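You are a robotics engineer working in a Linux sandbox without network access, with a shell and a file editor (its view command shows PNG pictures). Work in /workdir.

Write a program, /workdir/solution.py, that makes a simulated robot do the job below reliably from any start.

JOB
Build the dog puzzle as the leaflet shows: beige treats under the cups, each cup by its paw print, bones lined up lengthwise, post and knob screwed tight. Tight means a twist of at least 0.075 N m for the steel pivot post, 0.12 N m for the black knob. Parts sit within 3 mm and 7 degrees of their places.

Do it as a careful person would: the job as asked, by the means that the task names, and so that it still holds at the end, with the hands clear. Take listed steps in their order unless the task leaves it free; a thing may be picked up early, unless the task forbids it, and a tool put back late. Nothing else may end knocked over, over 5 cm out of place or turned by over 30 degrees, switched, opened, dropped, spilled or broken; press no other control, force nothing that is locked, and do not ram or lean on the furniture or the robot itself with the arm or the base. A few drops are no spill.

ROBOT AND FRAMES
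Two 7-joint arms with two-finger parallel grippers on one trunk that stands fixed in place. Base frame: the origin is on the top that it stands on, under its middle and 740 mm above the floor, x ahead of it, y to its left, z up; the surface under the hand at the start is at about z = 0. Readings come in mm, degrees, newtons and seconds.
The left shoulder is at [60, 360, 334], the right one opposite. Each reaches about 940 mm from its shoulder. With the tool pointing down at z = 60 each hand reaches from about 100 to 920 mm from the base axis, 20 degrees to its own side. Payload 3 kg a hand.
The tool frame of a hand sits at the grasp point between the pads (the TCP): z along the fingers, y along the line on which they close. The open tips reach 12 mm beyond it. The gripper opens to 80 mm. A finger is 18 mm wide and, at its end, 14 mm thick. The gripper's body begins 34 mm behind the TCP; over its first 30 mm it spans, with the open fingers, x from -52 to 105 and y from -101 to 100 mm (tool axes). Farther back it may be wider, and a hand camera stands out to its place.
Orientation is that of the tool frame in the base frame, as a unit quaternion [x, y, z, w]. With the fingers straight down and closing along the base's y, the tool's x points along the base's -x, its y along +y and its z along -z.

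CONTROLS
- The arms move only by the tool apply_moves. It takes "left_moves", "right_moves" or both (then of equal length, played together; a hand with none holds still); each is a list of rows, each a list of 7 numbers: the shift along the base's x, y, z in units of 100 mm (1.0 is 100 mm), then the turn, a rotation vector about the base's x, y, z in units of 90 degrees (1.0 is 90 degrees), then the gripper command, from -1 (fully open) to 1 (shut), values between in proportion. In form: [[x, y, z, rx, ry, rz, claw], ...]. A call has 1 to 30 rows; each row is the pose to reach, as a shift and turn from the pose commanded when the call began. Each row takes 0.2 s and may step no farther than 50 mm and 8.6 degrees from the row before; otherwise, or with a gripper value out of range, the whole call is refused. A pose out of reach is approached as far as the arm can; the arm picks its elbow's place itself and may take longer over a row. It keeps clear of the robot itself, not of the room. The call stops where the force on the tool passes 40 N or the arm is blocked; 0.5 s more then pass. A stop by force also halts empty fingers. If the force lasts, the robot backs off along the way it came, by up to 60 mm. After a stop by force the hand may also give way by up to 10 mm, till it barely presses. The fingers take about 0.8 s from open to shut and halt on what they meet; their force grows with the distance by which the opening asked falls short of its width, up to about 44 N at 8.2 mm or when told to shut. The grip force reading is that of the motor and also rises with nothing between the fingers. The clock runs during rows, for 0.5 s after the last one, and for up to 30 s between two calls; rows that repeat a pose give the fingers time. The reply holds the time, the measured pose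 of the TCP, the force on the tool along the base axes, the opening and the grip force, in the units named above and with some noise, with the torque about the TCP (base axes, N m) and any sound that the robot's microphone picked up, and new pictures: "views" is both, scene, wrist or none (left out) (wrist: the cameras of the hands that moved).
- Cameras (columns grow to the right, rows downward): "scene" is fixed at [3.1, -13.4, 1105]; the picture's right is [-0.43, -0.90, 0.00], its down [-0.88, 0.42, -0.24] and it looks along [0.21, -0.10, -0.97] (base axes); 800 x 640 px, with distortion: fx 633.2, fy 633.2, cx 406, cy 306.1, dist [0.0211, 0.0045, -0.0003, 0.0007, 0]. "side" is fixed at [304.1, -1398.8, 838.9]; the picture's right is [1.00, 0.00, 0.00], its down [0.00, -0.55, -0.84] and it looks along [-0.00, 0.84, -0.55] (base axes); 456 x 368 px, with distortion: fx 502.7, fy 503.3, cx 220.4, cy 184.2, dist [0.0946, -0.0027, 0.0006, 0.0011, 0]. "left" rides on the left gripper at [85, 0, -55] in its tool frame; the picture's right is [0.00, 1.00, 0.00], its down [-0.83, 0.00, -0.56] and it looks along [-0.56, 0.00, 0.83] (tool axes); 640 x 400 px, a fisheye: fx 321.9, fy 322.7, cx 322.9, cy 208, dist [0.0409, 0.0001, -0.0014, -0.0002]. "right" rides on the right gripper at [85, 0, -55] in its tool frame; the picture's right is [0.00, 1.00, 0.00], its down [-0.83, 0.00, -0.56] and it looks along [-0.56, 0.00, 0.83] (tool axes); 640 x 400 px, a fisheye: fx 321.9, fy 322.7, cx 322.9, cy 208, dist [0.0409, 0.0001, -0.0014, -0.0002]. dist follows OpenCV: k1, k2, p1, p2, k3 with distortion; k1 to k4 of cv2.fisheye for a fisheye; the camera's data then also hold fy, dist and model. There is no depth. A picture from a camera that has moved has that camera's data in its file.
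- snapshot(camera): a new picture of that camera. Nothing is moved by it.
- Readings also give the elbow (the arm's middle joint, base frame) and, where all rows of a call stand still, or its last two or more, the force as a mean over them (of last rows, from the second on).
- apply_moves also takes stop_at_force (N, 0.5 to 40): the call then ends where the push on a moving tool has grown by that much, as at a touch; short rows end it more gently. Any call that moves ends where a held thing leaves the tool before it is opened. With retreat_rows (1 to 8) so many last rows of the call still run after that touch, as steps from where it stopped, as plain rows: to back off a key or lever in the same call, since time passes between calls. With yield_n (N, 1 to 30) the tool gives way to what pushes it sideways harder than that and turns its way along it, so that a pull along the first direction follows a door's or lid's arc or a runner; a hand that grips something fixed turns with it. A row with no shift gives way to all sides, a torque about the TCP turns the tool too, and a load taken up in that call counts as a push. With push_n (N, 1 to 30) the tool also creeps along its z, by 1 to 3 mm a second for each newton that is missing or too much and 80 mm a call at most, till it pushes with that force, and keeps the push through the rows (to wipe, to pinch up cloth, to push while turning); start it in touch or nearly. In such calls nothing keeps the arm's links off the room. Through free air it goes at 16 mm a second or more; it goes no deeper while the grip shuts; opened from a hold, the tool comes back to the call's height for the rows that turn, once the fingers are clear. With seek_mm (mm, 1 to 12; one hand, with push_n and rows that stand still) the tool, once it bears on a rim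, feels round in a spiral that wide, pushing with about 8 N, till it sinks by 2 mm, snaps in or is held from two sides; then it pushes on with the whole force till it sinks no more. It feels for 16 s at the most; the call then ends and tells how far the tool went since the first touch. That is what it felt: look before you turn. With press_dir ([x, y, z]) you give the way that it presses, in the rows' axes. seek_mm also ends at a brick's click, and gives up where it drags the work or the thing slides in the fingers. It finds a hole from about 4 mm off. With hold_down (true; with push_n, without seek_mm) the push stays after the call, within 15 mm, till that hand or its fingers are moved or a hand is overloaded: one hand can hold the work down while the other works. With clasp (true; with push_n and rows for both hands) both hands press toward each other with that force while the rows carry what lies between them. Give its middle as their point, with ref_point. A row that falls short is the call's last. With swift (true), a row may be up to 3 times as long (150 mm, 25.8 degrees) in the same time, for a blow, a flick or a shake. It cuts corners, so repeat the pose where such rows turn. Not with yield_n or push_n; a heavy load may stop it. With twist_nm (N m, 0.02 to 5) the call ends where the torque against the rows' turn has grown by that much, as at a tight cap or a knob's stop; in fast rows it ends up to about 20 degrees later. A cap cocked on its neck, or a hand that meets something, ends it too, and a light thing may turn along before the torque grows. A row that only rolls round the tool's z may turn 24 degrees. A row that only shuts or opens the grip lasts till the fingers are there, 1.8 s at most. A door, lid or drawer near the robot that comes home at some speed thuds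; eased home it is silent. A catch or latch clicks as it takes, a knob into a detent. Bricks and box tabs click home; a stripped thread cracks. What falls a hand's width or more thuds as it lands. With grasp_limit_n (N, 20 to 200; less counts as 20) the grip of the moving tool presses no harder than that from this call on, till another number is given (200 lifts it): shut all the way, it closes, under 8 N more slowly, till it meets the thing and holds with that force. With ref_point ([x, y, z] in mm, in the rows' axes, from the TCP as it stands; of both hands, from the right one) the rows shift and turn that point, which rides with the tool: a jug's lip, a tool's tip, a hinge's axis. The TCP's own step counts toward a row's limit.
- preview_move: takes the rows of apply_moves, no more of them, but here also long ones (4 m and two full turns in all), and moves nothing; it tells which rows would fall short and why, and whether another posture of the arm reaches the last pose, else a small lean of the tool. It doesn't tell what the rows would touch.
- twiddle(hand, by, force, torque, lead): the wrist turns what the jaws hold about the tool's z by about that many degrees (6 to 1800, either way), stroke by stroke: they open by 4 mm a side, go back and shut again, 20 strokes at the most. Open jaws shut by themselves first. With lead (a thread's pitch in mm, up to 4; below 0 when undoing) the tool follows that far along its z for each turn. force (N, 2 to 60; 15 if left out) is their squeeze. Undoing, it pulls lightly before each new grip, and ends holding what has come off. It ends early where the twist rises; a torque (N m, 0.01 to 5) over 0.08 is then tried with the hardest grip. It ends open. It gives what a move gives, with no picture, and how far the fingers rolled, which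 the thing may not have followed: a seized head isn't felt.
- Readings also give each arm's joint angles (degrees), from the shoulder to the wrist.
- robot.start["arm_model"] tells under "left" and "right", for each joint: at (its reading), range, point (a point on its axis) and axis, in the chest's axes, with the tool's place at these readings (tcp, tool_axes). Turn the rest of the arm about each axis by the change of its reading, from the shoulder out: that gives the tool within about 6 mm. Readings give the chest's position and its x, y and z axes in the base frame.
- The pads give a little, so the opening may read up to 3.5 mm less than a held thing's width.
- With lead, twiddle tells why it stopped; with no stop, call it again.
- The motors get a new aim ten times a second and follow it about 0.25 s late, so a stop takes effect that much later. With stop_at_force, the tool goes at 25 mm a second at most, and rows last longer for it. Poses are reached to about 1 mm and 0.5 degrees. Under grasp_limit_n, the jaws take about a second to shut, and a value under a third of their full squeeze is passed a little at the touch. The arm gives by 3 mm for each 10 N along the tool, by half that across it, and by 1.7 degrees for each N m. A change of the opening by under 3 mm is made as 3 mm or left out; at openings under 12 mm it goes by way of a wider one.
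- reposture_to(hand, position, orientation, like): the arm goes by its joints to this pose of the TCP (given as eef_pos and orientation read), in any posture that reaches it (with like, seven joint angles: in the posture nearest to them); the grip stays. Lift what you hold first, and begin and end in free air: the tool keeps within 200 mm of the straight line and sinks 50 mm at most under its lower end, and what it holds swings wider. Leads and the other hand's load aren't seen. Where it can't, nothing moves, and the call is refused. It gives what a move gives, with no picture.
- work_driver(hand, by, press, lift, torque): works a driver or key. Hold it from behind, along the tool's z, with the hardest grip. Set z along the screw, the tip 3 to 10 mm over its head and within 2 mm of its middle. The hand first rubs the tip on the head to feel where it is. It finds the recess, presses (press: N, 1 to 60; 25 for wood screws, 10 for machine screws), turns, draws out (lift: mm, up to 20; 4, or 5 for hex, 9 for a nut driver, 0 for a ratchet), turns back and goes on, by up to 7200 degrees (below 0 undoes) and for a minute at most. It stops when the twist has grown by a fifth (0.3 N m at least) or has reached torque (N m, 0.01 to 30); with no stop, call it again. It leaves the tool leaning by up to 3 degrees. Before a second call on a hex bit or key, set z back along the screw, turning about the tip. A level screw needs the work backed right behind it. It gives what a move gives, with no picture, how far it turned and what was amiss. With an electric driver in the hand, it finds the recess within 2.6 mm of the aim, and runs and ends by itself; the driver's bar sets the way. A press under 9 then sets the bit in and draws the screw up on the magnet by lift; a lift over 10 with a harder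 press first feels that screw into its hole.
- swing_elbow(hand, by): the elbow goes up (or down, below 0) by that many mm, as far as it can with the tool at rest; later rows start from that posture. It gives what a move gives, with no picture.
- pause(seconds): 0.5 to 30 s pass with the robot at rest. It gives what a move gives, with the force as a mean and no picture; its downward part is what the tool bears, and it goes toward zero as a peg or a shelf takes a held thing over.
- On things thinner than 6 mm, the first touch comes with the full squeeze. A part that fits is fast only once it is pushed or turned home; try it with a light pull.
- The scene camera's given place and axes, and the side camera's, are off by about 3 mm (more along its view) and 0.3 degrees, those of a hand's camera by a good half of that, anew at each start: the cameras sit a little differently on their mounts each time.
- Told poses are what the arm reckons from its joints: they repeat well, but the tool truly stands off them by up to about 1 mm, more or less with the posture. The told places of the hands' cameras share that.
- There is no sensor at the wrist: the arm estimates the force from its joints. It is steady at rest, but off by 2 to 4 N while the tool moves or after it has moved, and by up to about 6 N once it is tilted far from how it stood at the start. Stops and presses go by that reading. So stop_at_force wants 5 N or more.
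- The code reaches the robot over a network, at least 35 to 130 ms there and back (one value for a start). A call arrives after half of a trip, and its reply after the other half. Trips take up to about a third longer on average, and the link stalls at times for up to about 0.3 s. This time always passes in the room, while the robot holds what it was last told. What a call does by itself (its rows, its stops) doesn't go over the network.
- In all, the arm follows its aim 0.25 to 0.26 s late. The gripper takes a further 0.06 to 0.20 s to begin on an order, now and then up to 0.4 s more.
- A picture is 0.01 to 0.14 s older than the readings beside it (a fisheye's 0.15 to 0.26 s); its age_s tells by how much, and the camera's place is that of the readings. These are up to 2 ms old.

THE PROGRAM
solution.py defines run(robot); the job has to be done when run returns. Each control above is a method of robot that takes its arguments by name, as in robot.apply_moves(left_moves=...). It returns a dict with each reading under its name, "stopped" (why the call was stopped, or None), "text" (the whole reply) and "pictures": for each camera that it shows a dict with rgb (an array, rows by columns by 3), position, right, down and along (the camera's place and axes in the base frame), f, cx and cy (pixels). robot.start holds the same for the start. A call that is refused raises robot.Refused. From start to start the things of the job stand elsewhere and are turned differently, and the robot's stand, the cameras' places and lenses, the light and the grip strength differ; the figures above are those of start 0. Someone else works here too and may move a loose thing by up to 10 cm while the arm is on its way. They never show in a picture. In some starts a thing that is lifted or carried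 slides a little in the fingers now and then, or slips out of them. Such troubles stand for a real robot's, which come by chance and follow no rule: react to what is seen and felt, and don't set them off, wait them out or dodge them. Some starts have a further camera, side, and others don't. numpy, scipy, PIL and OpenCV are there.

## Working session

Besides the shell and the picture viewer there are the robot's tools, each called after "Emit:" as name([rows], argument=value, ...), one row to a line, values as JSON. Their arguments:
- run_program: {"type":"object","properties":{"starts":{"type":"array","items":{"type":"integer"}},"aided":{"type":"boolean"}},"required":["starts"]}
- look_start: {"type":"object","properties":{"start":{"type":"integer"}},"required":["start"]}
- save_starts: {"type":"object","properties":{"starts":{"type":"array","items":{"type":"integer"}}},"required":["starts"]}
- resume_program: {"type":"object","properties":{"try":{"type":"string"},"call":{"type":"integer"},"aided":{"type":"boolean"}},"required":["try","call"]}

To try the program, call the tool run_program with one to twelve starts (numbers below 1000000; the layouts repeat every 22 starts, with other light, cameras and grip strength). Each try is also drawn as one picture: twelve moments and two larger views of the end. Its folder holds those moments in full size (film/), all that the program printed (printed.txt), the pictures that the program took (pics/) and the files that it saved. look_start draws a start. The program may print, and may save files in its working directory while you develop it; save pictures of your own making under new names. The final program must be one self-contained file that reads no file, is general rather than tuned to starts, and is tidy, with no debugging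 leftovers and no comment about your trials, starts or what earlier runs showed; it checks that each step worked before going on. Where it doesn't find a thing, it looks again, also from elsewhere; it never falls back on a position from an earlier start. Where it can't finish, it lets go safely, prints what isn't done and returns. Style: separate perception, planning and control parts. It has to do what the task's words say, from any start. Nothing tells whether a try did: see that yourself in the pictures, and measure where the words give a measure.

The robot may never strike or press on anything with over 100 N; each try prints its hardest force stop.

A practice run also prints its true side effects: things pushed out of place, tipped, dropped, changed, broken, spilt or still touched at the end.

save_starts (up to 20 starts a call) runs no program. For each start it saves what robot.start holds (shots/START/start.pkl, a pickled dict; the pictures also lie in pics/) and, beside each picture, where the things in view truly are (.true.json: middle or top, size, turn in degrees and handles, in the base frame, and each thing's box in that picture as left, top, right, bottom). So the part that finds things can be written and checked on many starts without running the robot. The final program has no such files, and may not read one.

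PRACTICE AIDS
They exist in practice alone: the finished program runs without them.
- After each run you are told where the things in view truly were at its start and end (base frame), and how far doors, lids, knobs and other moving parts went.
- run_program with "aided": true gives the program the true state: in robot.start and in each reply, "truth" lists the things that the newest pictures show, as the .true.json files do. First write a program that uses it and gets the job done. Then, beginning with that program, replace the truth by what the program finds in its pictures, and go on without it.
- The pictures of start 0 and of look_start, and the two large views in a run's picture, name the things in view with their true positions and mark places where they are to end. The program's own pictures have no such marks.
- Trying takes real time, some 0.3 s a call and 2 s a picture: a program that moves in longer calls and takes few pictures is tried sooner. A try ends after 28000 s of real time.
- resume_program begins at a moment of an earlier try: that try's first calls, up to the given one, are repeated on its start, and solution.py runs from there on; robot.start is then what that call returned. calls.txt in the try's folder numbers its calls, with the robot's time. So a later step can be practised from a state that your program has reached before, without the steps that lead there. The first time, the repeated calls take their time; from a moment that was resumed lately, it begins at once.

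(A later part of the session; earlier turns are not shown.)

```bash
cd /workdir && cat src/d_plan.py
```

```text
PITCHES = (0, -8, 8, -16, 16, -24, 24, -31, 29, -38, -45)
FULL_OPENING = 80.0
HOVER = 75.0            # of the hand over its work, when it looks
CLUTTER = 40.0          # a travelling hand keeps clear of this height everywhere, for loose parts may have been moved
PAST_TABLE = np.array([(0, -40), (15, 80)])     # how far the arms may go past the table's edges, where the walls are
AWKWARD = 100.0         # the cost of a posture with the wrist turned over, which is the last resort
PARKED = {"left": tool_pose((400, 330, 600)), "right": tool_pose((400, -330, 600))}


class Obstacles:
    """What a hand and its arm must keep clear of while the other arm is parked."""

    def __init__(self, world, arms, ignoring=()):
        parts = [part for part in world.parts() if not any(
            part.kind is other.kind and apart(part.pose, other.pose) < 15 for other in ignoring)]
        self.shoulders = shoulders = [arm.kinematics.shoulder for arm in arms]
        things = np.vstack([world.leaflet, *(part.skin for part in parts)])
        self.points = np.vstack([robot_stand(shoulders), things])
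        tall, (middles, radii) = things[things[:, 2] > 70][::7], stand_balls(shoulders)
        self.fixed = np.vstack([tall, middles]), np.r_[np.full(len(tall), 10), radii]
        self.parked = {arm: other.kinematics.balls(other.parked_posture) for arm, other in zip(arms, arms[::-1])}
        self.walls = world.table + PAST_TABLE

    def from_walls(self, points):
        return np.minimum(points[..., :2] - self.walls[0], self.walls[1] - points[..., :2]).min(-1)

    def room(self, tools, opening, load=None, station=None, floor=0.0):
        """The least gap round the hand, and round a load (a part, placed in tool axes), at each of these poses.

        At a station, what lies lower than the finger tips doesn't count against the fingers,
        and what stands on its axis (the post, under a part that goes over it) not at all.
        """
        boxes, points = hand_boxes(opening), self.points
        if station is not None:
            points = points[length(points[:, :2] - origin(station.pose)[:2]) > 8]
        spread = np.vstack([corners(box) * (1, side, 1) for box in boxes[0 if station is None else 2:] for side in (1, -1)])
        if load is not None:
            spread = np.vstack([spread, load.skin])
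        gaps = []
        for tool in tools:
            near = points[abs(points - carry(tool, (0, 0, -60))).max(1) < 170]
            gap = box_gaps(carry(inverse(tool), near), boxes)
            if station is not None:
                gap[near[:, 2] < tool[2, 3] - tip_drop(pitch_of(tool)) - 0.5, :2] = np.inf
            if load is not None:
                gap = np.c_[gap, box_gaps(carry(inverse(tool @ load.pose), near), load.kind.shape.box[None])]
            outer = carry(tool, spread)
            gaps.append(min(gap.min(initial=60), outer[:, 2].min() - floor, self.from_walls(outer).min()))
        return np.array(gaps)

    def arm_room(self, arm, postures):
        """For each posture, the least gap between the arm and the other arm or the room."""
        middles, radii = arm.kinematics.balls(postures)
        lower = Kinematics.LOWER_ARM
        gaps = [(np.minimum(self.from_walls(middles), middles[..., 2] - 45) - radii)[:, lower].min(1)]
        for link, (others, other_radii) in ((lower, self.fixed), (slice(None), self.parked[arm])):
            distances = length(middles[:, link, None] - np.expand_dims(others, -3))
            gaps.append((distances - radii[link, None] - other_radii).min((1, 2)))
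        return np.min(gaps, 0)


def shortage(value, wanted, least):
    """A cost that grows from 0 at the wanted value to 10 at the least one, and forbids what is below."""
    return np.where(value < least, np.inf, 10 * np.clip((wanted - value) / (wanted - least), 0, 1) ** 2)


@dataclass(frozen=True)
class Grip:
    """How the hand takes a part.  The closing fingers bring it to their middle and square it up."""
    width: float            # between the pads
    pitch: float
    offset: float = 0.0     # of the TCP from the part's middle, along the pads
    side: float = 0.0       # and across them
    skew: float = 0.0
    tip: float = 0.0        # the change of pitch on the way, which stands a toppled part up
    higher: float = 0.0     # than the finger tips usually are on this part
    wall: bool = False      # whether it holds only the wall of a bone's pocket, with one finger inside

    @property
    def closed(self):
        return self if self.wall else Grip(self.width, self.pitch + self.tip, 0 if self.tip else self.offset, higher=self.higher)

    @property
    def cost(self):
        if self.wall:
            return 50
        askew = abs(self.side) + abs(wrapped(self.skew, 90)) + abs(wrapped(self.skew, 180)) / 9 + self.higher
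        return min(abs(self.offset), 6) + askew / 2 + bool(self.tip) * abs(90 - abs(self.tip))

    def settled(self, kind, hold):
        """Where a part ends up between the pads once they have closed on it and squared it up."""
        if self.wall:
            return hold
        axis, across = unit(hold[:3, 2] * (1, 0, 1)), (0, 1, 0)
        middle = carry(hold, (kind.tip_height + 12) * UP) * (1, 0, 1)
        pose = frame(middle - (kind.tip_height + 12) * axis)
        pose[:3, :3] = np.stack([np.cross(across, axis), across, axis], 1)
        return pose @ upright((0, 0, 0), 90 * np.round(yaw_of(inverse(pose) @ hold) / 90))


def toppled_grips(kind):
    """The grips that stand a toppled part up, and those that shift it as it lies: by its flanks, a cup's rim, or any way across."""
    shape, width = kind.shape, kind.grip_width
    turns = [*itertools.product((29, 16, 0), (-45, -50, -55, -65)), *itertools.product((-45, -31), (26, 38))]
    grips = [Grip(width, start, shape.handle, skew=180 * (end > start), tip=end - start)
             for start, end in turns if body_drop(end) < shape.held_at + 3]
    for pitch, side, way in itertools.product((0, -16, 16, -31, 29, -45), (0, -4, 4), (0, 1)):
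        grips.append(Grip(width, pitch, shape.handle, side, 180 * way))
        for along, tips in ((8, 14), (2, BOARD_TOP + 2)) if shape.solid is CUP else ():
            rim = carry(shape.inner, along * UP)[0]
            grips.append(Grip(2 * CUP.radius, pitch, rim, side, 180 * way, higher=tips - kind.tip_height))
    skews = np.arange(0, shape.period, 22.5) if shape.solid is not CUP else ()
    for skew, along, pitch in itertools.product(skews, (0, -6.5, 6.5), (0, -20, 20)):
        turn = upright((0, 0, 0), skew)
        across = shape.outline @ turn[:2, 1]
        grips.append(Grip(np.ptp(across), pitch, *carry(turn, (along, across.min() + np.ptp(across) / 2, 0))[:2], skew))
    return grips


def wall_grips():
    """The grips on the wall of a bone's pocket, for a bone that has no room at its sides."""
    grips = []
    for (bearing, width), pitch, way in itertools.product(WALL_WIDTHS.items(), (*PITCHES[:-2], 18), (-1, 1)):
        place = carry(upright((*POCKETS[1], 0), bearing), (WALL_INSIDE + width / 2, -way * pitch / 10, 0))
        grips.append(Grip(width, pitch, *place[:2], bearing + 90 * way, wall=True))
    return grips


def pressing_grips(kind):
    """Ways to hold the shut fingers just over a part's top."""
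    shape = kind.shape
    top = shape.skin[shape.skin[:, 2] > shape.height - 1].mean(0)
    places, skews = top[:2] + np.vstack([(0, 0), circle(6, 4)]), np.arange(0, shape.period or 1, 30)
    return [Grip(0, pitch, *place, skew, higher=shape.height + 4 - kind.tip_height)
            for pitch, place, skew in itertools.product((0, -16, 16), places, skews)]


def list_grips(kind, rough=False):
    """The grips for a kind of part.  Rough ones will do where it is only shifted on the table."""
    width = kind.grip_width
    if kind.standing:
        return toppled_grips(kind) if rough else []
    grips = [Grip(width, pitch) for pitch in PITCHES]
    if kind.shape.period and rough:
        grips += [Grip(LOBE_WIDTH, pitch, offset) for pitch in (*PITCHES, -52, -59) for offset in (-LOBE, LOBE)]
        grips += [Grip(width, pitch, skew=skew) for pitch in PITCHES for skew in (-22, 22)]
        grips += wall_grips() if kind.shape is TREAT_BONE else []
    elif not kind.shape.period and kind is not POST:
        side = (FULL_OPENING - 2 * kind.shape.radius) / 2 - 3.5
        grips += [Grip(width, pitch, offset, way * side) for pitch in (13, 20, 25, 29) for offset, way in ((-6, 0), (-9, -1), (-9, 1))]
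    return grips


@dataclass
class Stance:
    """A pose of the tool at its work, and the arm's posture over it."""
    cost: float
    tool: np.ndarray
    posture: np.ndarray


@dataclass
class Station:
    """Where a part is to be taken or set down, told by the part's pose there."""
    kind: Kind
    pose: np.ndarray
    gap: float = 7.0        # between the part and each open finger

    def opening(self, grip):
        wide = not grip.wall and not self.kind.standing and (grip.side or grip.skew)
        return grip.width and (FULL_OPENING if wide else grip.width + 2 * self.gap)

    def tools(self, grip):
        """The poses in which the tool can hold the part here."""
        yaws = np.arange(0, 360, self.kind.shape.period or (5 if grip.offset else 15))
        aside = np.exp(1j * np.radians(yaws)) * complex(grip.offset, grip.side)
        tips = WALL_TIP_HEIGHT if grip.wall else self.kind.tip_height + grip.higher
        height = max(tips + tip_drop(grip.pitch), body_drop(grip.pitch) + 6)
        places = lifted(np.c_[aside.real, aside.imag], height)
        return self.pose @ tool_poses(places, yaws + grip.skew, grip.pitch)

    def stances(self, arm, grip, obstacles):
        """The stances that the arm can take here with this grip, the cheapest first."""
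        tools, kinematics = self.tools(grip), arm.kinematics
        load = carry(inverse(tools[0]) @ self.pose, self.kind.shape.skin)
        if box_gaps(load, hand_boxes(self.opening(grip))[0 if grip.skew and not grip.wall else 2:]).min() < 3:
            return []
        cramps = 2 * shortage(obstacles.room(tools, self.opening(grip), station=self), 15, 2.5)
        tools, cramps = tools[cramps < np.inf], cramps[cramps < np.inf]
        if not len(tools):
            return []
        near_base = min(length(origin(self.pose)[:2] - shoulder[:2]) for shoulder in obstacles.shoulders) < 330
        branches = BRANCHES if near_base else BRANCHES[:1]
        goals = np.tile(tools, (len(branches), 1, 1))
        low = kinematics.solve(goals, np.repeat(branches, len(tools), 0))
        high = kinematics.follow(low, raised(goals, HOVER))
        costs = np.tile(cramps, len(branches)) + abs(low[:, 2]) / 14 + (abs(high[:, 4]) > 110) * AWKWARD + shortage(np.minimum(
            kinematics.leeway(low, goals), kinematics.leeway(high, raised(goals, HOVER))), 15, 3)
        open_ = costs < np.inf
        if open_.any():
            costs[open_] += shortage(np.minimum(*(obstacles.arm_room(arm, part[open_]) for part in (low, high))), 25, 2)
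        best = costs.reshape(len(branches), -1).argmin(0) * len(tools) + np.arange(len(tools))
        return sorted((Stance(costs[k], goals[k], high[k]) for k in best if costs[k] < np.inf), key=lambda stance: stance.cost)


@dataclass
class Transfer:
    """A way for one arm to bring a part from one station to another."""
    cost: float
    arm: "Arm"
    grip: Grip
    pick: Stance
    place: Stance


def list_transfers(arms, source, target, obstacles, grips):
    """Yields the transfers between two stations that reach and obstacles allow, the cheapest first."""
    lean_cost = 0.8 if source.kind in (POST, KNOB) else 0.25
    choices = [(lean_cost * abs(grip.pitch) + grip.cost + 2 * arm.parked, arm, grip)
               for arm in arms for grip in grips]
    waiting = []
    for base, arm, grip in sorted(choices, key=lambda choice: choice[0]):
        while waiting and waiting[0].cost <= base:
            yield waiting.pop(0)
        picks = source.stances(arm, grip, obstacles)
        places = target.stances(arm, grip.closed, obstacles) if picks else []
        for pick in picks if places else []:
            ends = [Transfer(base + pick.cost + place.cost + travel_cost(arm.joints, pick.posture, place.posture),
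                             arm, grip, pick, place) for place in places]
            waiting += sorted(ends, key=lambda transfer: transfer.cost)[::3 if len(ends) > 4 else 1][:3]
        waiting.sort(key=lambda transfer: transfer.cost)
    yield from waiting


def travel_cost(*postures):
    return abs(np.diff(postures, axis=0)).max(1).sum() / 80


def screwing_cost(posture):
    """Screwing wants the last joint in the middle of its range, and the elbow neither folded up nor swung aside."""
    return abs(posture[6] + 45) / 12 + max(posture[3] - 155, 0) * 1.5 + abs(posture[2]) / 10


def retreats(arm, posture, shoulders):
    """Postures on the way from this one up and into the open: (the distance gone, the postures passed)."""
    kinematics = arm.kinematics
    tool = kinematics.chain(posture[None])[0][0]
    from_base = min(((origin(tool) - shoulder) * (1, 1, 0) for shoulder in shoulders), key=length)
    to_middle = np.array([380, np.clip(tool[1, 3], -150, 150), tool[2, 3]]) - origin(tool)
    way_out = unit(from_base if length(from_base) < 280 else to_middle)
    yield 0, []
    for rise, pull in ((50, 0), (40, 70), (110, 0), (100, 130), (60, 200), (200, 100)):
        goal = shifted(tool, rise * UP + pull * way_out)[None]
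        via = kinematics.follow(posture[None], goal, 12)
        if kinematics.leeway(via, goal)[0] > 1:
            yield rise + pull, [via[0]]
    for back, unfold in ((5, 12), (12, 25), (0, 35), (25, 15)):
        via = posture - (0, back, 0, unfold, 0, 0, 0)
        if via[3] > 40:
            yield 30 + length(origin(kinematics.chain(via[None])[0][0]) - origin(tool)), [via]


def plan_route(arm, start, goal, obstacles, opening, load=None, detour=0):
    """Postures to pass, each along a straight line in the joints, from one posture to another.  None if no way is clear.

    With a detour, the way leaves and nears its ends from at least that far off.
    """
    def gaps(postures):
        tools = arm.kinematics.chain(postures)[0]
        return np.c_[obstacles.room(tools, opening, load, floor=CLUTTER), obstacles.arm_room(arm, postures)]

    def clear(one, other):
        key = one.tobytes(), other.tobytes()
        if key not in known:
            postures = np.linspace(one, other, 3 + int(length((other - one) * (1, 1, 1, 1, 0.5, 0.5, 0.25)) / 2.5))
            nearness = np.stack([np.exp(-abs(postures - end).max(1, keepdims=True) / 40) for end in (start, goal)])
            wanted = np.maximum(usual - (nearness * lacks[:, None]).max(0), np.minimum(at_ends.min(0), 4) - 2)
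            known[key] = all((gaps(postures[k::4]) > wanted[k::4]).all() for k in range(3, -1, -1) if k < len(postures))
        return known[key]

    known, usual, at_ends = {}, np.array([25, 8]), gaps(np.array([start, goal]))
    lacks = np.maximum(usual + 3 - at_ends, 0) * 1.3
    detours = itertools.product(*([way for way in retreats(arm, end, obstacles.shoulders) if way[0] >= detour] for end in (start, goal)))
    for (_, outward), (_, inward) in sorted(detours, key=lambda pair: pair[0][0] + pair[1][0]):
        route = [start, *outward, *inward, goal]
        if all(clear(one, other) for one, other in zip(route, route[1:])):
            return route[1:]
    return None


def gentle_legs(kinematics, start, end):
    """A straight move of the joints, cut into legs on which the tool neither strays nor sags much."""
    places = origin(kinematics.chain(np.linspace(start, end, 9))[0])
    stray = length(places - np.linspace(places[0], places[-1], 9)).max()
    if stray < 110 and min(places[0, 2], places[-1, 2]) - places[:, 2].min() < 25:
        return [end]
    middle = (start + end) / 2
    return gentle_legs(kinematics, start, middle) + gentle_legs(kinematics, middle, end)


@dataclass
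class Errand:
    """The next thing to do: take this part to this station."""
    part: Part
    transfer: Transfer
    station: Station
    staging: bool = False       # whether it is only set down there, to be taken anew
    quarry: Part = None         # a treat at that station, to be slid out from there under the cup that is taken
    path: list = None           # the cup's poses for that
    dragging: bool = False      # whether the part is only drawn over the table, under the shut fingers


def scoops(place, outward):
    """Ways for a cup to get over a treat beside an arm's base: the cup's poses, and the side to which it can slide on.

    Where the rim has no room behind the treat, the cup comes in askew and its low side draws the treat off the base.
    """
    yield [upright(place + out * outward + z * UP) for out, z in ((12, 24), (6.5, 20), (6.5, 2.5))], outward
    for along in (np.cross(UP, outward), np.cross(outward, UP)):
        yield [frame(place + out * outward + ahead * along + z * UP, 20 * np.cross(along, UP))
               for out, ahead, z in ((22, -14, 30), (14, -14, 24), (14, -14, 14), (14, 14, 13), (14, 14, 10))], along


def passable(arm, stance, tools, opening, obstacles):
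    """Whether a hand can go from its stance through these poses nearby."""
    postures = arm.kinematics.follow(np.tile(stance.posture, (len(tools), 1)), tools)
    return arm.kinematics.leeway(postures, tools).min() > 4 and obstacles.room(tools, opening).min() > 2.5


def escapes(part, obstacles):
    """Level shifts that bring a part into more room, the best first.  A toppled part goes lengthwise, so as not to roll."""
    def gap(shift):
        return -shape.depth(near[:, :2] - shift).max(initial=-40)

    shape, near = part.kind.shape, carry(inverse(part.pose), obstacles.points)
    near = near[(near[:, 2] > 1) & (near[:, 2] < shape.height + 5) & (length(near) < shape.radius + 90)]
    shifts = [shift for shift in circle(45, 24) if (abs(shift[1]) < 25 or not part.kind.standing)
              and min(gap(share * shift) for share in np.linspace(0.15, 1, 6)) > min(gap(0), 2) - 1]
    return [part.pose[:3, :2] @ shift for shift in sorted(shifts, key=gap, reverse=True)]


class Planner:
    """Chooses which part is taken next, by which arm, and how."""

    def __init__(self, world, arms):
        self.world, self.arms = world, arms
        self.failed = []        # the arms and tool poses that have been tried in vain

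    def obstacles(self, *ignoring):
        return Obstacles(self.world, self.arms, ignoring)

    def from_bases(self, pose):
        """The level offset of a pose from the nearer arm's base."""
        return min(((origin(pose) - arm.kinematics.shoulder) * (1, 1, 0) for arm in self.arms), key=length)

    def way_out(self, part):
        """The level shift that frees a part from under the overhang of an arm's base, so that it can be lifted."""
        offsets = [self.from_bases(frame(point)) for point in carry(part.pose, lifted(part.kind.shape.outline, 0))]
        nearest = min(offsets, key=length)
        return unit(nearest) * max(0, OVERHANG - length(nearest))

    @staticmethod
    def among(tried, arm, tool):
        return any(owner is arm and max(map(length, motion(other, tool))) < 9 for owner, other in tried)

    def workable(self, source, target, grips, budget, ignoring=(), patience=30, suits=bool):
        """The best transfer within a budget that suits, has clear ways and hasn't failed before, or None."""
        with_part, without_part, tried = self.obstacles(), self.obstacles(source, *ignoring), list(self.failed)
        for transfer in list_transfers(self.arms, source, target, without_part, grips):
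            arm, pick, place = transfer.arm, transfer.pick, transfer.place
            if transfer.cost > budget:
                break
            if self.among(tried, arm, pick.tool) or self.among(tried, arm, place.tool) or not suits(transfer):
                continue
            load = Part(source.kind, transfer.grip.settled(source.kind, inverse(pick.tool) @ source.pose))
            if not plan_route(arm, arm.joints, pick.posture, with_part, max(arm.width, source.opening(transfer.grip))):
                tried.append((arm, pick.tool))
            elif plan_route(arm, pick.posture, place.posture, without_part, transfer.grip.width, load):
                return transfer
            patience -= 1
            if not patience:
                break
        return None

    def errand(self, parts, target):
        """The way to get one of these parts to the target or, failing that, to where it is easier to take."""
        parts = sorted(parts, key=lambda part: (-min(230, length(self.from_bases(part.pose))), apart(part.pose, target.pose)))
        ways = [*itertools.product((AWKWARD, np.inf), (self.direct, self.raked, self.staged)), (np.inf, self.dragged)]
        for (budget, way), part in itertools.product(ways, parts):
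            errand = way(part, target, budget)
            if errand:
                return errand
        raise Unreachable(f"no arm can take the {target.kind.name} where it lies")

    def direct(self, part, target, budget):
        transfer = self.workable(Station(part.kind, part.pose), target, list_grips(part.kind), budget)
        return transfer and Errand(part, transfer, target)

    def handy(self, kind, pose, target, obstacles):
        """Whether a part that lay here could well be brought to the target."""
        transfers = list_transfers(self.arms, Station(kind, pose), target, obstacles, list_grips(kind)[:len(PITCHES)])
        return any(transfer.cost < 40 for transfer in itertools.islice(transfers, 1))

    def staged(self, part, target, budget):
        """Set the part down on the way, for another grip or the other arm."""
        source, obstacles = Station(part.kind, part.pose), self.obstacles(part)
        grips = [grip for grip in list_grips(part.kind, True)
                 if any(stance.cost < budget for arm in self.arms for stance in source.stances(arm, grip, obstacles))]
        righting = [grip for grip in grips if grip.tip]
        for kind, usable in ((target.kind, righting), (part.kind, [grip for grip in grips if not grip.tip])):
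            for station in self.free_stations(Part(kind, part.pose), obstacles)[:60:3] if usable and kind is not POST else []:
                if self.handy(target.kind, station.pose, target, obstacles):
                    transfer = self.workable(source, station, usable, budget, patience=5)
                    if transfer:
                        return Errand(part, transfer, station, staging=True)
        return None

    def free_stations(self, part, obstacles):
        """Free places on the table where one arm can set a part down for either arm to take up, the handiest first."""
        shape, board = part.kind.shape, self.world.board.pose
        spots = lattice(np.arange(170, 520, 25), board[1, 3] + np.arange(-550, 451, 25))
        low = obstacles.points[obstacles.points[:, 2] < 110, :2]
        stations = []
        for spot, yaw in itertools.product(spots, (0, 45, 90, 135) if shape.period else (0,)):
            pose = upright((*spot, 0), yaw)
            outline = carry(pose, lifted(np.vstack([shape.outline[::6], (0, 0)]), 0))[:, :2]
            gap = length(low[abs(low - spot).max(1) < shape.radius + 45, None] - outline).min(initial=45)
            if gap > 22:
                strain = sum(((length(spot - arm.kinematics.shoulder[:2]) - 520) / 120) ** 2 for arm in self.arms)
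                stations.append((strain + (45 - gap) / 5 + apart(pose, part.pose) / 300, Station(part.kind, pose, 5.0)))
        return [station for _, station in sorted(stations, key=lambda pair: pair[0])]

    def raked(self, part, target, budget):
        """Slide a treat out of a nook under a cup, which the hand can hold from higher up and farther off."""
        cups = [cup for kind in CUPS for cup in self.world.best(kind) if cup.kind is kind and part.kind.shape is TREAT]
        cups.sort(key=lambda cup: -min(300, length(self.from_bases(cup.pose))))
        grips = [Grip(CUPS[0].grip_width, pitch, offset) for pitch in (0, 16, 24, 30, 36) for offset in (0, -7)]
        obstacles = self.obstacles(part)

        def clear_path(transfer):
            for path in paths:
                tools = np.array(stepped(path[0], [*path, raised(path[-1], HOVER)], 12, 90)) @ inverse(path[0]) @ transfer.place.tool
                if passable(transfer.arm, transfer.place, tools, transfer.grip.width, obstacles):
                    return path
            return None

        for way, side in scoops(origin(part.pose), unit(self.from_bases(part.pose))) if cups else []:
            paths = self.slides(way, side, obstacles)
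            for cup in cups if paths else []:
                station = Station(cup.kind, way[0], 0.0)
                transfer = self.workable(Station(cup.kind, cup.pose), station, grips, budget, [part], 10, clear_path)
                if transfer:
                    return Errand(cup, transfer, station, quarry=part, path=clear_path(transfer))
        return None

    def slides(self, way, side, obstacles):
        """The paths on which a cup can slide on from the end of a way into the open, the best first."""
        low, found = obstacles.points[obstacles.points[:, 2] < 25, :2], []
        for slide in np.vstack([lifted(circle(reach, 18), 0) for reach in (30, 45, 60, 90, 130)]):
            path = [*way, shifted(way[-1], slide)]
            gaps = length(low[:, None] - origin(np.array(stepped(way[0], path, 8, 90)))[:, :2]).min(0) - CUP.radius
            before, after = (length(self.from_bases(pose)) for pose in path[-2:])
            if gaps.min() > 2 and unit(slide) @ side > -0.2 and after - before > 0.4 * length(slide):
                found.append((max(200 - after, 0) + max(25 - gaps[-1], 0) + length(slide) / 5, path))
        return [path for _, path in sorted(found, key=lambda pair: pair[0])]

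    def dragged(self, part, target, budget):
        """Draw a part that leaves the fingers no room at its sides out into the open, by pressing on its top."""
        source, obstacles = Station(part.kind, part.pose), self.obstacles(part)
        choices = [(stance.cost + grip.cost + abs(grip.pitch), arm, grip, stance) for arm in self.arms
                   for grip in pressing_grips(part.kind) for stance in source.stances(arm, grip, obstacles)
                   if stance.cost < budget and target.kind is not POST and not self.among(self.failed, arm, stance.tool)]
        choices.sort(key=lambda choice: choice[0])
        for shift, (cost, arm, grip, pick) in itertools.product(escapes(part, obstacles)[:6], choices[:25]):
            end = shifted(pick.tool, shift)
            if (passable(arm, pick, np.array(stepped(pick.tool, [end, raised(end, HOVER)], 12, 90)), 0, obstacles)
                    and plan_route(arm, arm.joints, pick.posture, self.obstacles(), arm.width)):
                return Errand(part, Transfer(cost, arm, grip, pick, pick), Station(part.kind, shifted(part.pose, shift)), dragging=True)
        return None

    def stance(self, arms, station, grip, load=None, extra=lambda stance: 0):
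        """The best arm and stance at a station that there is a way to."""
        obstacles = self.obstacles(station)
        choices = [(stance.cost + extra(stance) + 2 * arm.parked + travel_cost(arm.joints, stance.posture), arm, stance)
                   for arm in arms for stance in station.stances(arm, grip, obstacles) if not self.among(self.failed, arm, stance.tool)]
        for _, arm, stance in sorted(choices, key=lambda choice: choice[0])[:12]:
            if plan_route(arm, arm.joints, stance.posture, obstacles, arm.width, load):
                return arm, stance
        raise Setback(f"no hand can get to the place of the {station.kind.name}")

    def resting_place(self, load):
        """The station and stance for putting a load aside: those meant for it or, if that place is barred, free ones."""
        def stations():
            yield load.aside
            if load.kind is not POST:
                yield from self.free_stations(Part(load.aside.kind, load.aside.pose), self.obstacles())[:60:6]

        for station in stations():
            with contextlib.suppress(Setback):
                return station, self.stance([load.arm], station, load.grip, load.part)[1]
        raise Setback(f"there is no place to put the {load.kind.name} aside")

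    def lookouts(self, spot, height):
        """Yields arms and stances for looking down at a spot on the table from this height, the handiest first."""
        found, obstacles = [], self.obstacles()
        for arm, (aside, pitch) in itertools.product(self.arms, ((0, -15), (110, 0))):
            yaws = np.arange(0, 360, 30.0)
            tools = tool_poses(lifted(spot + circle(aside, len(yaws)), height), yaws, pitch)
            postures = arm.kinematics.solve(tools)
            costs = (shortage(arm.kinematics.leeway(postures, tools), 20, 8) + shortage(obstacles.arm_room(arm, postures), 40, 12)
                     + shortage(obstacles.room(tools, FULL_OPENING), 50, 25) + aside / 30 + 4 * arm.parked)
            found += [(arm, Stance(cost + travel_cost(arm.joints, posture), tool, posture))
                      for cost, tool, posture in zip(costs, tools, postures) if cost < np.inf]
        for arm, stance in sorted(found, key=lambda pair: pair[1].cost)[:5]:
            if plan_route(arm, arm.joints, stance.posture, obstacles, arm.width):
                yield arm, stance
```

```bash
cd /workdir && cat src/c_kin.py src/e_control.py
```

```text
# =============================================================================
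# Planning
# =============================================================================


def tool_poses(places, yaws, pitches):
    """Tool poses, in bulk.  At pitch 0 the fingers point down; above 0 the hand leans to its camera's side."""
    places = np.atleast_2d(places)
    angles = np.stack(np.broadcast_arrays(yaws, 180 - np.asarray(pitches), places[:, 0])[:2], 1)
    poses = np.tile(np.eye(4), (len(angles), 1, 1))
    poses[:, :3, :3] = Rotation.from_euler("ZY", angles, degrees=True).as_matrix()
    poses[:, :3, 3] = places
    return poses


def tool_pose(place, yaw=0.0, pitch=0.0):
    return tool_poses(place, yaw, pitch)[0]


def heading(tools):
    return np.degrees(np.arctan2(-tools[..., 0, 1], tools[..., 1, 1]))


def pitch_of(tool):
    return np.degrees(np.arctan2(-tool[2, 0], -tool[2, 2]))


def tip_drop(pitch):
    """How far the finger tips reach below the TCP."""
    return 12 * np.cos(np.radians(pitch)) + 9 * abs(np.sin(np.radians(pitch)))


def body_drop(pitch):
    """How far the box on the hand's back, or its camera, reaches below the TCP."""
    return max(x * np.sin(np.radians(pitch)) + z * np.cos(np.radians(pitch)) for x, z in ((-52, -49), (105, -43)))


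def hand_boxes(opening):
    """The hand as boxes in tool axes, each (low, high); y counts to both sides.  The first two are the fingers."""
    half = opening / 2
    return np.array([[(-10, half, -10), (10, half + 14, 12)],
                     [(-11, half, -38), (11, half + 27, -10)],
                     [(-23, -70, -105), (23, 70, -37)],         # the body
                     [(-19, -102, -105), (19, 102, -37)],
                     [(-52, -21, -110), (-20, 21, -49)],        # the box on its back
                     [(65, -22, -90), (105, 22, -43)],          # the camera
                     [(20, -12, -110), (70, 12, -80)],          # its bracket
                     [(-48, -48, -200), (48, 48, -105)]], float)


def corners(box):
    return lattice(*box.T)


def box_gaps(points, boxes):
    """How far points in tool axes lie outside each of these boxes of the hand; below 0 inside."""
    boxes, points = boxes.astype(np.float32), points.astype(np.float32)
    points[:, 1] = abs(points[:, 1])
    beyond = abs(points[:, None] - boxes.mean(1)) - (boxes[:, 1] - boxes[:, 0]) / 2
    return length(np.maximum(beyond, 0)) + np.minimum(beyond.max(-1), 0)


def stand_balls(shoulders):
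    """The camera pole, which leans back, and the arms' bases as balls: their middles and radii."""
    pole = [(-0.2 * max(z - 60, 0), 0, z, 52 if z < 50 else 26) for z in range(10, 900, 30)]
    bracket = [(x, 0, 90, 24) for x in (-45, 20, 45)]
    bases = [(x, y, z, 72 if z < 150 else 60) for x, y, _ in shoulders for z in range(30, 280, 40)]
    balls = np.array(pole + bracket + bases, float)
    return balls[:, :3], balls[:, 3]


OVERHANG = 102.0        # the radius of an arm's base above its foot
BASE_PLATE = np.array([(x, side * y, z) for side in (1, -1) for x, y, z in (
    (45, 60, 15), (10, 99, 0), (10, 99, 15), (-130, 82, 0), (-130, 82, 15), (-155, 45, 0), (-130, 45, 110), (0, 50, 140))])
POLE_BRACKET = lattice(np.linspace(-70, 71, 9), np.linspace(-26, 26, 4), (75, 90, 105))


def robot_stand(shoulders):
    """Points round the robot's fixed parts, with the margin that the robot itself keeps from its arms' bases."""
    solids = [lifted(circle(52), z) for z in (0, 22, 45)]
    solids += [lifted(circle(28, 16, (-0.2 * (z - 60), 0)), z) for z in range(60, 500, 20)]
    solids.append(POLE_BRACKET)
    for x, y, _ in shoulders:
        solids += [lifted(circle(np.interp(z, (25, 40, 145, 170), (94, OVERHANG, OVERHANG, 80)), 72, (x, y)), z) for z in range(0, 280, 10)]
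        solids.append(lattice(np.arange(-154, -20, 14.5), (-104, 104), (0, 20, 40, 60)) + (x, y, 0))
    return np.vstack(solids)


ELBOW_UP = (0, 10, 0, 120, 0, 50, 0)
CRAMPED = np.array([(0, 31, 35, 120, -17, 50, 0), (0, 52, 70, 120, -35, 50, 0),         # the elbow swung aside
                    (0, 75, 67, 162, -90, 110, 0),                                      # and folded
                    (0, 25, 20, 158, 140, -10, 0), (0, 25, -20, 158, 140, -10, 0)])     # the wrist turned over
BRANCHES = np.vstack([ELBOW_UP, CRAMPED, CRAMPED * (1, 1, -1, 1, -1, 1, 1)])


class Kinematics:
    """One arm's joints, from the robot's own model.  All methods take many postures at once."""

    UPPER_ARM, LOWER_ARM = slice(0, 8), slice(8, 22)     # among the balls

    def __init__(self, start, side):
        model = start["arm_model"][side]
        chest = frame(start["chest position"])
        chest[:3, :3] = np.array(start["chest axes"]).T
        self.at = np.array(model["at"], float)
        self.low, self.high = np.array(model["range"], float).T
        self.points = carry(chest, model["point"])
        self.axes = unit(np.array(model["axis"]) @ chest[:3, :3].T)
        self.tool = frame(start[side + "_eef_pos"], Rotation.from_quat(start[side + "_orientation"]).as_rotvec(degrees=True))
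        self.shoulder = self.points[0]
        self.cross = np.cross(np.eye(3)[None], self.axes[:, None])

    def chain(self, joints):
        """The tool's poses, and the points and axes of the joints."""
        angles = np.radians(joints - self.at)[..., None, None]
        turns = np.eye(3) + np.sin(angles) * self.cross + (1 - np.cos(angles)) * (self.cross @ self.cross)
        turn, shift = np.tile(np.eye(3), (len(joints), 1, 1)), np.zeros((len(joints), 3))
        points, axes = np.zeros((2, len(joints), 7, 3))
        for k in range(7):
            points[:, k], axes[:, k] = turn @ self.points[k] + shift, turn @ self.axes[k]
            turn = turn @ turns[:, k]
            shift = points[:, k] - turn @ self.points[k]
        links = np.tile(np.eye(4), (len(joints), 1, 1))
        links[:, :3, :3], links[:, :3, 3] = turn, shift
        return links @ self.tool, points, axes

    def errors(self, joints, goals):
        """What the tool lacks of its goals (in m and rad), and how the joints act on that."""
        tools, points, axes = self.chain(joints)
        turn = Rotation.from_matrix(goals[:, :3, :3] @ tools[:, :3, :3].transpose(0, 2, 1)).as_rotvec()
        slopes = np.concatenate([np.cross(axes, origin(tools)[:, None] - points) / 1000, axes], 2)
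        return np.c_[(origin(goals) - origin(tools)) / 1000, turn], slopes.transpose(0, 2, 1)

    def solve(self, goals, like=ELBOW_UP):
        """The postures that reach these poses with the elbow and the wrist lying as in the given ones."""
        def bearing(points):
            return np.degrees(np.arctan2(*(points - self.shoulder)[:, 1::-1].T))

        joints = np.zeros((len(goals), 7)) + like
        wrists = origin(goals) - 200 * goals[:, :3, 2]
        joints[:, 0] = wrapped(bearing(wrists) - bearing(self.chain(joints)[1][:, 6])) * self.axes[0, 2]
        tools, _, axes = self.chain(joints)
        joints[:, 6] += wrapped(heading(goals) - heading(tools)) * np.sign(axes[:, 6, 2])
        joints = self.follow(joints, goals, 16, held=[2])
        middle = (self.low[6] + self.high[6]) / 2
        joints[:, 6] = middle + wrapped(joints[:, 6] - middle)
        return joints

    def follow(self, joints, goals, rounds=8, held=()):
        """The postures that reach the goals from these with the least motion, as the robot's rows do."""
        for _ in range(rounds):
            error, slopes = self.errors(joints, goals)
            slopes[:, :, held] = 0
            back = slopes.transpose(0, 2, 1)
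            step = np.degrees(back @ np.linalg.solve(slopes @ back + 1e-5 * np.eye(6), error[..., None]))[..., 0]
            joints = joints + step / np.maximum(abs(step).max(1, keepdims=True) / 25, 1)
        return joints

    def leeway(self, joints, goals):
        """Degrees to the nearest joint limit or singular posture; -inf where the posture misses its goal."""
        low = np.maximum(self.low, [-180, -180, -180, 34, -180, -180, -360])      # the elbow is straight at 27
        high = self.high - abs(joints[..., 2:3]) / 12 * np.eye(7)[3]              # swung aside, it folds less far
        room = np.minimum(np.minimum(joints - low, high - joints).min(-1), length(joints[..., [1, 5]]) / 1.5)
        return np.where(length(self.errors(joints, goals)[0]) < 2e-3, room, -np.inf)

    def balls(self, joints):
        """The middles of balls that enclose the arm and its hand, for each posture, and the balls' radii."""
        tools, points, axes = self.chain(np.atleast_2d(joints))
        shoulder, upper, elbow, wrist, flange = (points[:, k] for k in (0, 2, 3, 4, 6))
        across, along, tcp = tools[:, :3, 1], tools[:, :3, 2], origin(tools)
        bulge = -np.sign(self.shoulder[1]) * axes[:, 5]
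        forearm = wrist - 380 * axes[:, 4] * np.sign(((wrist - elbow) * axes[:, 4]).sum(1, keepdims=True))
        links = [(shoulder - 75 * axes[:, 1], shoulder + 75 * axes[:, 1], 3, 59),
                 (shoulder + (upper - shoulder) / 4, upper, 5, 62),
                 (elbow - 56 * axes[:, 3], elbow + 56 * axes[:, 3], 3, 60),
                 (forearm, wrist, 6, 62),
                 (0.6 * wrist + 0.4 * forearm + 60 * bulge, wrist + 80 * bulge, 3, 50),
                 (flange - 140 * along, flange - 20 * along, 3, 56),
                 (tcp - 70 * along - 68 * across, tcp - 70 * along + 68 * across, 4, 40),
                 (tcp - 64 * along + 85 * tools[:, :3, 0], tcp - 20 * along, 2, 36)]
        middles = np.concatenate([np.linspace(a, b, count, axis=1) for a, b, count, _ in links], 1)
        return middles, np.concatenate([[radius] * count for _, _, count, radius in links])
# =============================================================================
# Control
# =============================================================================


class Setback(Exception):
    """A step didn't work; it may be tried again."""


class Declined(Setback):
    """The robot refused a call; nothing has moved."""


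class Dropped(Setback):
    """The part left the fingers."""


class Displaced(Setback):
    """The puzzle isn't where it was."""


class Unreachable(Setback):
    """No way is found to take a part."""


def slipped(stopped):
    return "left the tool" in (stopped or "")


class Body:
    """The robot as a whole: its last readings, its two arms, and the calls that move them."""

    def __init__(self, robot):
        self.robot, self.readings = robot, robot.start
        self.arms = [Arm(self, side) for side in ("left", "right")]

    def call(self, control, **arguments):
        try:
            self.readings = getattr(self.robot, control)(**arguments)
        except self.robot.Refused as refusal:
            raise Declined(f"{control} was refused: {refusal}") from refusal
        return self.readings

    def play(self, ways, look=False, **guards):
        """Run the arms through these poses, a row to each.  Returns why that was stopped, or None."""
        count = max(map(len, ways.values()))
        ways = {arm: way + way[-1:] * (count - len(way) + 2 * look) for arm, way in ways.items()}
        while True:
            size = min(arm.rows_in_reach(way) for arm, way in ways.items())
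            final = size == len(next(iter(ways.values())))
            moves = {arm.side + "_moves": arm.rows(way[:size]) for arm, way in ways.items()}
            stopped = self.call("apply_moves", **moves, **guards, views="wrist" if look and final else "none")["stopped"]
            short = [arm for arm, way in ways.items() if not arm.arrived(way[size - 1], stopped or "push_n" in guards)]
            if slipped(stopped):
                raise Dropped("the part slipped out of the fingers")
            if short and not stopped and "push_n" not in guards:
                stopped = "the arm fell short"
            if stopped or final:
                return stopped
            ways = {arm: way[size:] for arm, way in ways.items()}

    def view(self, picture, mount=NO_MOUNT_ERROR, cast=None, riding=None):
        """A picture as a view, with the robot itself ruled out."""
        view = View(picture, mount, cast)
        view.cover_balls(*stand_balls([arm.kinematics.shoulder for arm in self.arms]))
        view.cover(POLE_BRACKET)
        for arm in self.arms:
            view.cover(BASE_PLATE + arm.kinematics.shoulder * (1, 1, 0))
            (middles,), radii = arm.kinematics.balls(arm.joints)
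            links = Kinematics.UPPER_ARM if arm is riding else slice(None)
            view.cover_balls(middles[links], radii[links])
            boxes = hand_boxes(arm.width)
            slices = [np.array([(-23, y, -50), (23, y + 34, -36)]) for y in np.arange(-102, 102, 34)]
            boxes = [*boxes[:2], *(boxes[:2] * (1, -1, 1)), *(slices if arm is riding else boxes[2:])]
            for box in boxes:
                view.cover(carry(arm.pose, corners(box)))
        return view


class Arm:
    """One arm with its hand and its camera."""

    def __init__(self, body, side):
        self.body, self.side = body, side
        self.kinematics = Kinematics(body.readings, side)
        self.parked_posture = self.kinematics.solve(PARKED[side][None])[0]
        self.aim = self.pose
        self.opening = FULL_OPENING
        self.mount, self.cast = NO_MOUNT_ERROR, None

    def reading(self, name):
        return self.body.readings[f"{self.side}_{name}"]

    @property
    def pose(self):
        return frame(self.reading("eef_pos"), Rotation.from_quat(self.reading("orientation")).as_rotvec(degrees=True))

    @property
    def joints(self):
        return np.array(self.reading("joint angles"), float)

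    @property
    def width(self):
        return self.reading("gripper_width")

    @property
    def parked(self):
        return length(origin(self.aim) - origin(PARKED[self.side])) < 30

    def rows(self, way):
        claw = 1 - 2 * self.opening / FULL_OPENING
        return [np.r_[shift / 100, turn / 90, claw].tolist() for shift, turn in (motion(self.aim, pose) for pose in way)]

    def rows_in_reach(self, way):
        """How many of these poses fit into one call."""
        turns = [length(motion(self.aim, pose)[1]) for pose in way[:30]]
        return next((k for k, turn in enumerate(turns) if turn > 165), len(turns))

    def arrived(self, aim, interrupted):
        """Keep track of the commanded pose, which the rows count from, and tell whether the tool got there."""
        there = max(map(length, motion(aim, self.pose))) < 4
        self.aim = between(aim, self.pose, 0.4) if there and not interrupted else self.pose
        return there

    def way(self, poses, step=45.0):
        """The rows for a path, which rests for one row at each sharp corner."""
        way, before = [], self.aim
        for pose, after in zip(poses, [*poses[1:], poses[-1]]):
            way += stepped(before, [pose], step, 8.0)
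            come, go = origin(pose) - origin(before), origin(after) - origin(pose)
            if min(length(come), length(go)) > 3 and unit(come) @ unit(go) < 0.5:
                way.append(pose)
            before = pose
        return way

    def go(self, *poses, step=45.0, look=False):
        """Move through free air; with look, return the view from there."""
        stopped = self.body.play({self: self.way(poses, step)}, look)
        if stopped:
            raise Setback(f"the {self.side} arm was stopped: {stopped}")
        return self.last_view() if look else None

    def feel(self, *poses, step=2.5, force=6.0, look=False):
        """Move slowly and stop at a touch.  Returns whether the tool was held up."""
        return bool(self.body.play({self: self.way(poses, step)}, look, stop_at_force=force))

    def seek(self, reach, force):
        """Press down and feel round for a hole.  Returns whether one was found."""
        return bool(self.body.play({self: [self.aim] * 3}, push_n=force, seek_mm=reach, press_dir=[0, 0, -1]))

    def set_fingers(self, opening, **guards):
        """Open or shut the fingers.  A jolt halts them on their way, so they are told once more after one."""
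        self.opening = opening
        for _ in range(2):
            if not self.body.play({self: [self.aim] * 2}, **guards):
                return

    def grasp(self, width, gently):
        """Shut the fingers on a thing of this width.  Gently, they stop a little under that width and press with about 9 N."""
        self.set_fingers(width - 3.5 if gently else 0, grasp_limit_n=20 if gently else 200)

    def holds(self, least, most=FULL_OPENING):
        """Whether the fingers press on something of a width in this range."""
        return least < self.width < most and self.reading("finger_force") > 2

    def last_view(self):
        view = self.body.view(self.body.readings["pictures"][self.side], self.mount, self.cast, self)
        self.cast = view.cast = view.find_cast() if self.cast is None else self.cast
        return view

    def look(self):
        self.body.play({self: [self.aim]}, look=True)
        return self.last_view()

    def leeway_at(self, pose):
        """The room left to the joints if the tool went straight to this pose."""
        return self.kinematics.leeway(self.kinematics.follow(self.joints[None], pose[None]), pose[None])[0]

    def can_reach(self, *poses):
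        """Whether the robot's own preview finds the way through these poses in reach."""
        return "fall short" not in self.body.robot.preview_move(**{self.side + "_moves": self.rows(poses)})["text"]

    def swing(self, route, goal):
        """Move by the joints through these postures; the last one stands for the goal."""
        legs = [leg for start, end in zip([self.joints, *route], route) for leg in gentle_legs(self.kinematics, start, end)]
        for posture, pose in zip(legs, [*self.kinematics.chain(np.array(legs))[0][:-1], goal]):
            try:
                stopped = self.body.call("reposture_to", hand=self.side, position=origin(pose).tolist(), like=posture.tolist(),
                                         orientation=Rotation.from_matrix(pose[:3, :3]).as_quat().tolist())["stopped"]
            except Declined:
                self.steer(posture, pose)
                continue
            if not self.arrived(pose, stopped) or stopped:
                raise (Dropped if slipped(stopped) else Setback)(f"the {self.side} arm was stopped: {stopped}")

    def steer(self, posture, goal):
        """Lead the tool by rows along the track of a move of the joints, if the elbow will then go the same way."""
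        track = [*self.kinematics.chain(np.linspace(self.joints, posture, 7)[1:-1])[0], goal]
        joints = self.joints[None]
        for tool in track:
            joints = self.kinematics.follow(joints, tool[None])
        note("steer", posture - self.joints, joints[0] - posture)
        if abs(joints - posture).max() > 12 or not self.can_reach(*track):
            raise Declined(f"the {self.side} arm can't take that posture")
        self.go(*track, step=25)
        note("steered", self.joints - posture)

    def twiddle(self, by, torque):
        """Screw what is between the fingers downward.  Returns whether it came tight, and how far the fingers turned."""
        reply = self.body.call("twiddle", hand=self.side, by=by, force=20, torque=torque, lead=THREAD_PITCH)
        self.aim, self.opening = self.pose, self.width
        return "rose to the torque" in (reply["stopped"] or "") + reply["text"], reply["fingers rolled"]
```

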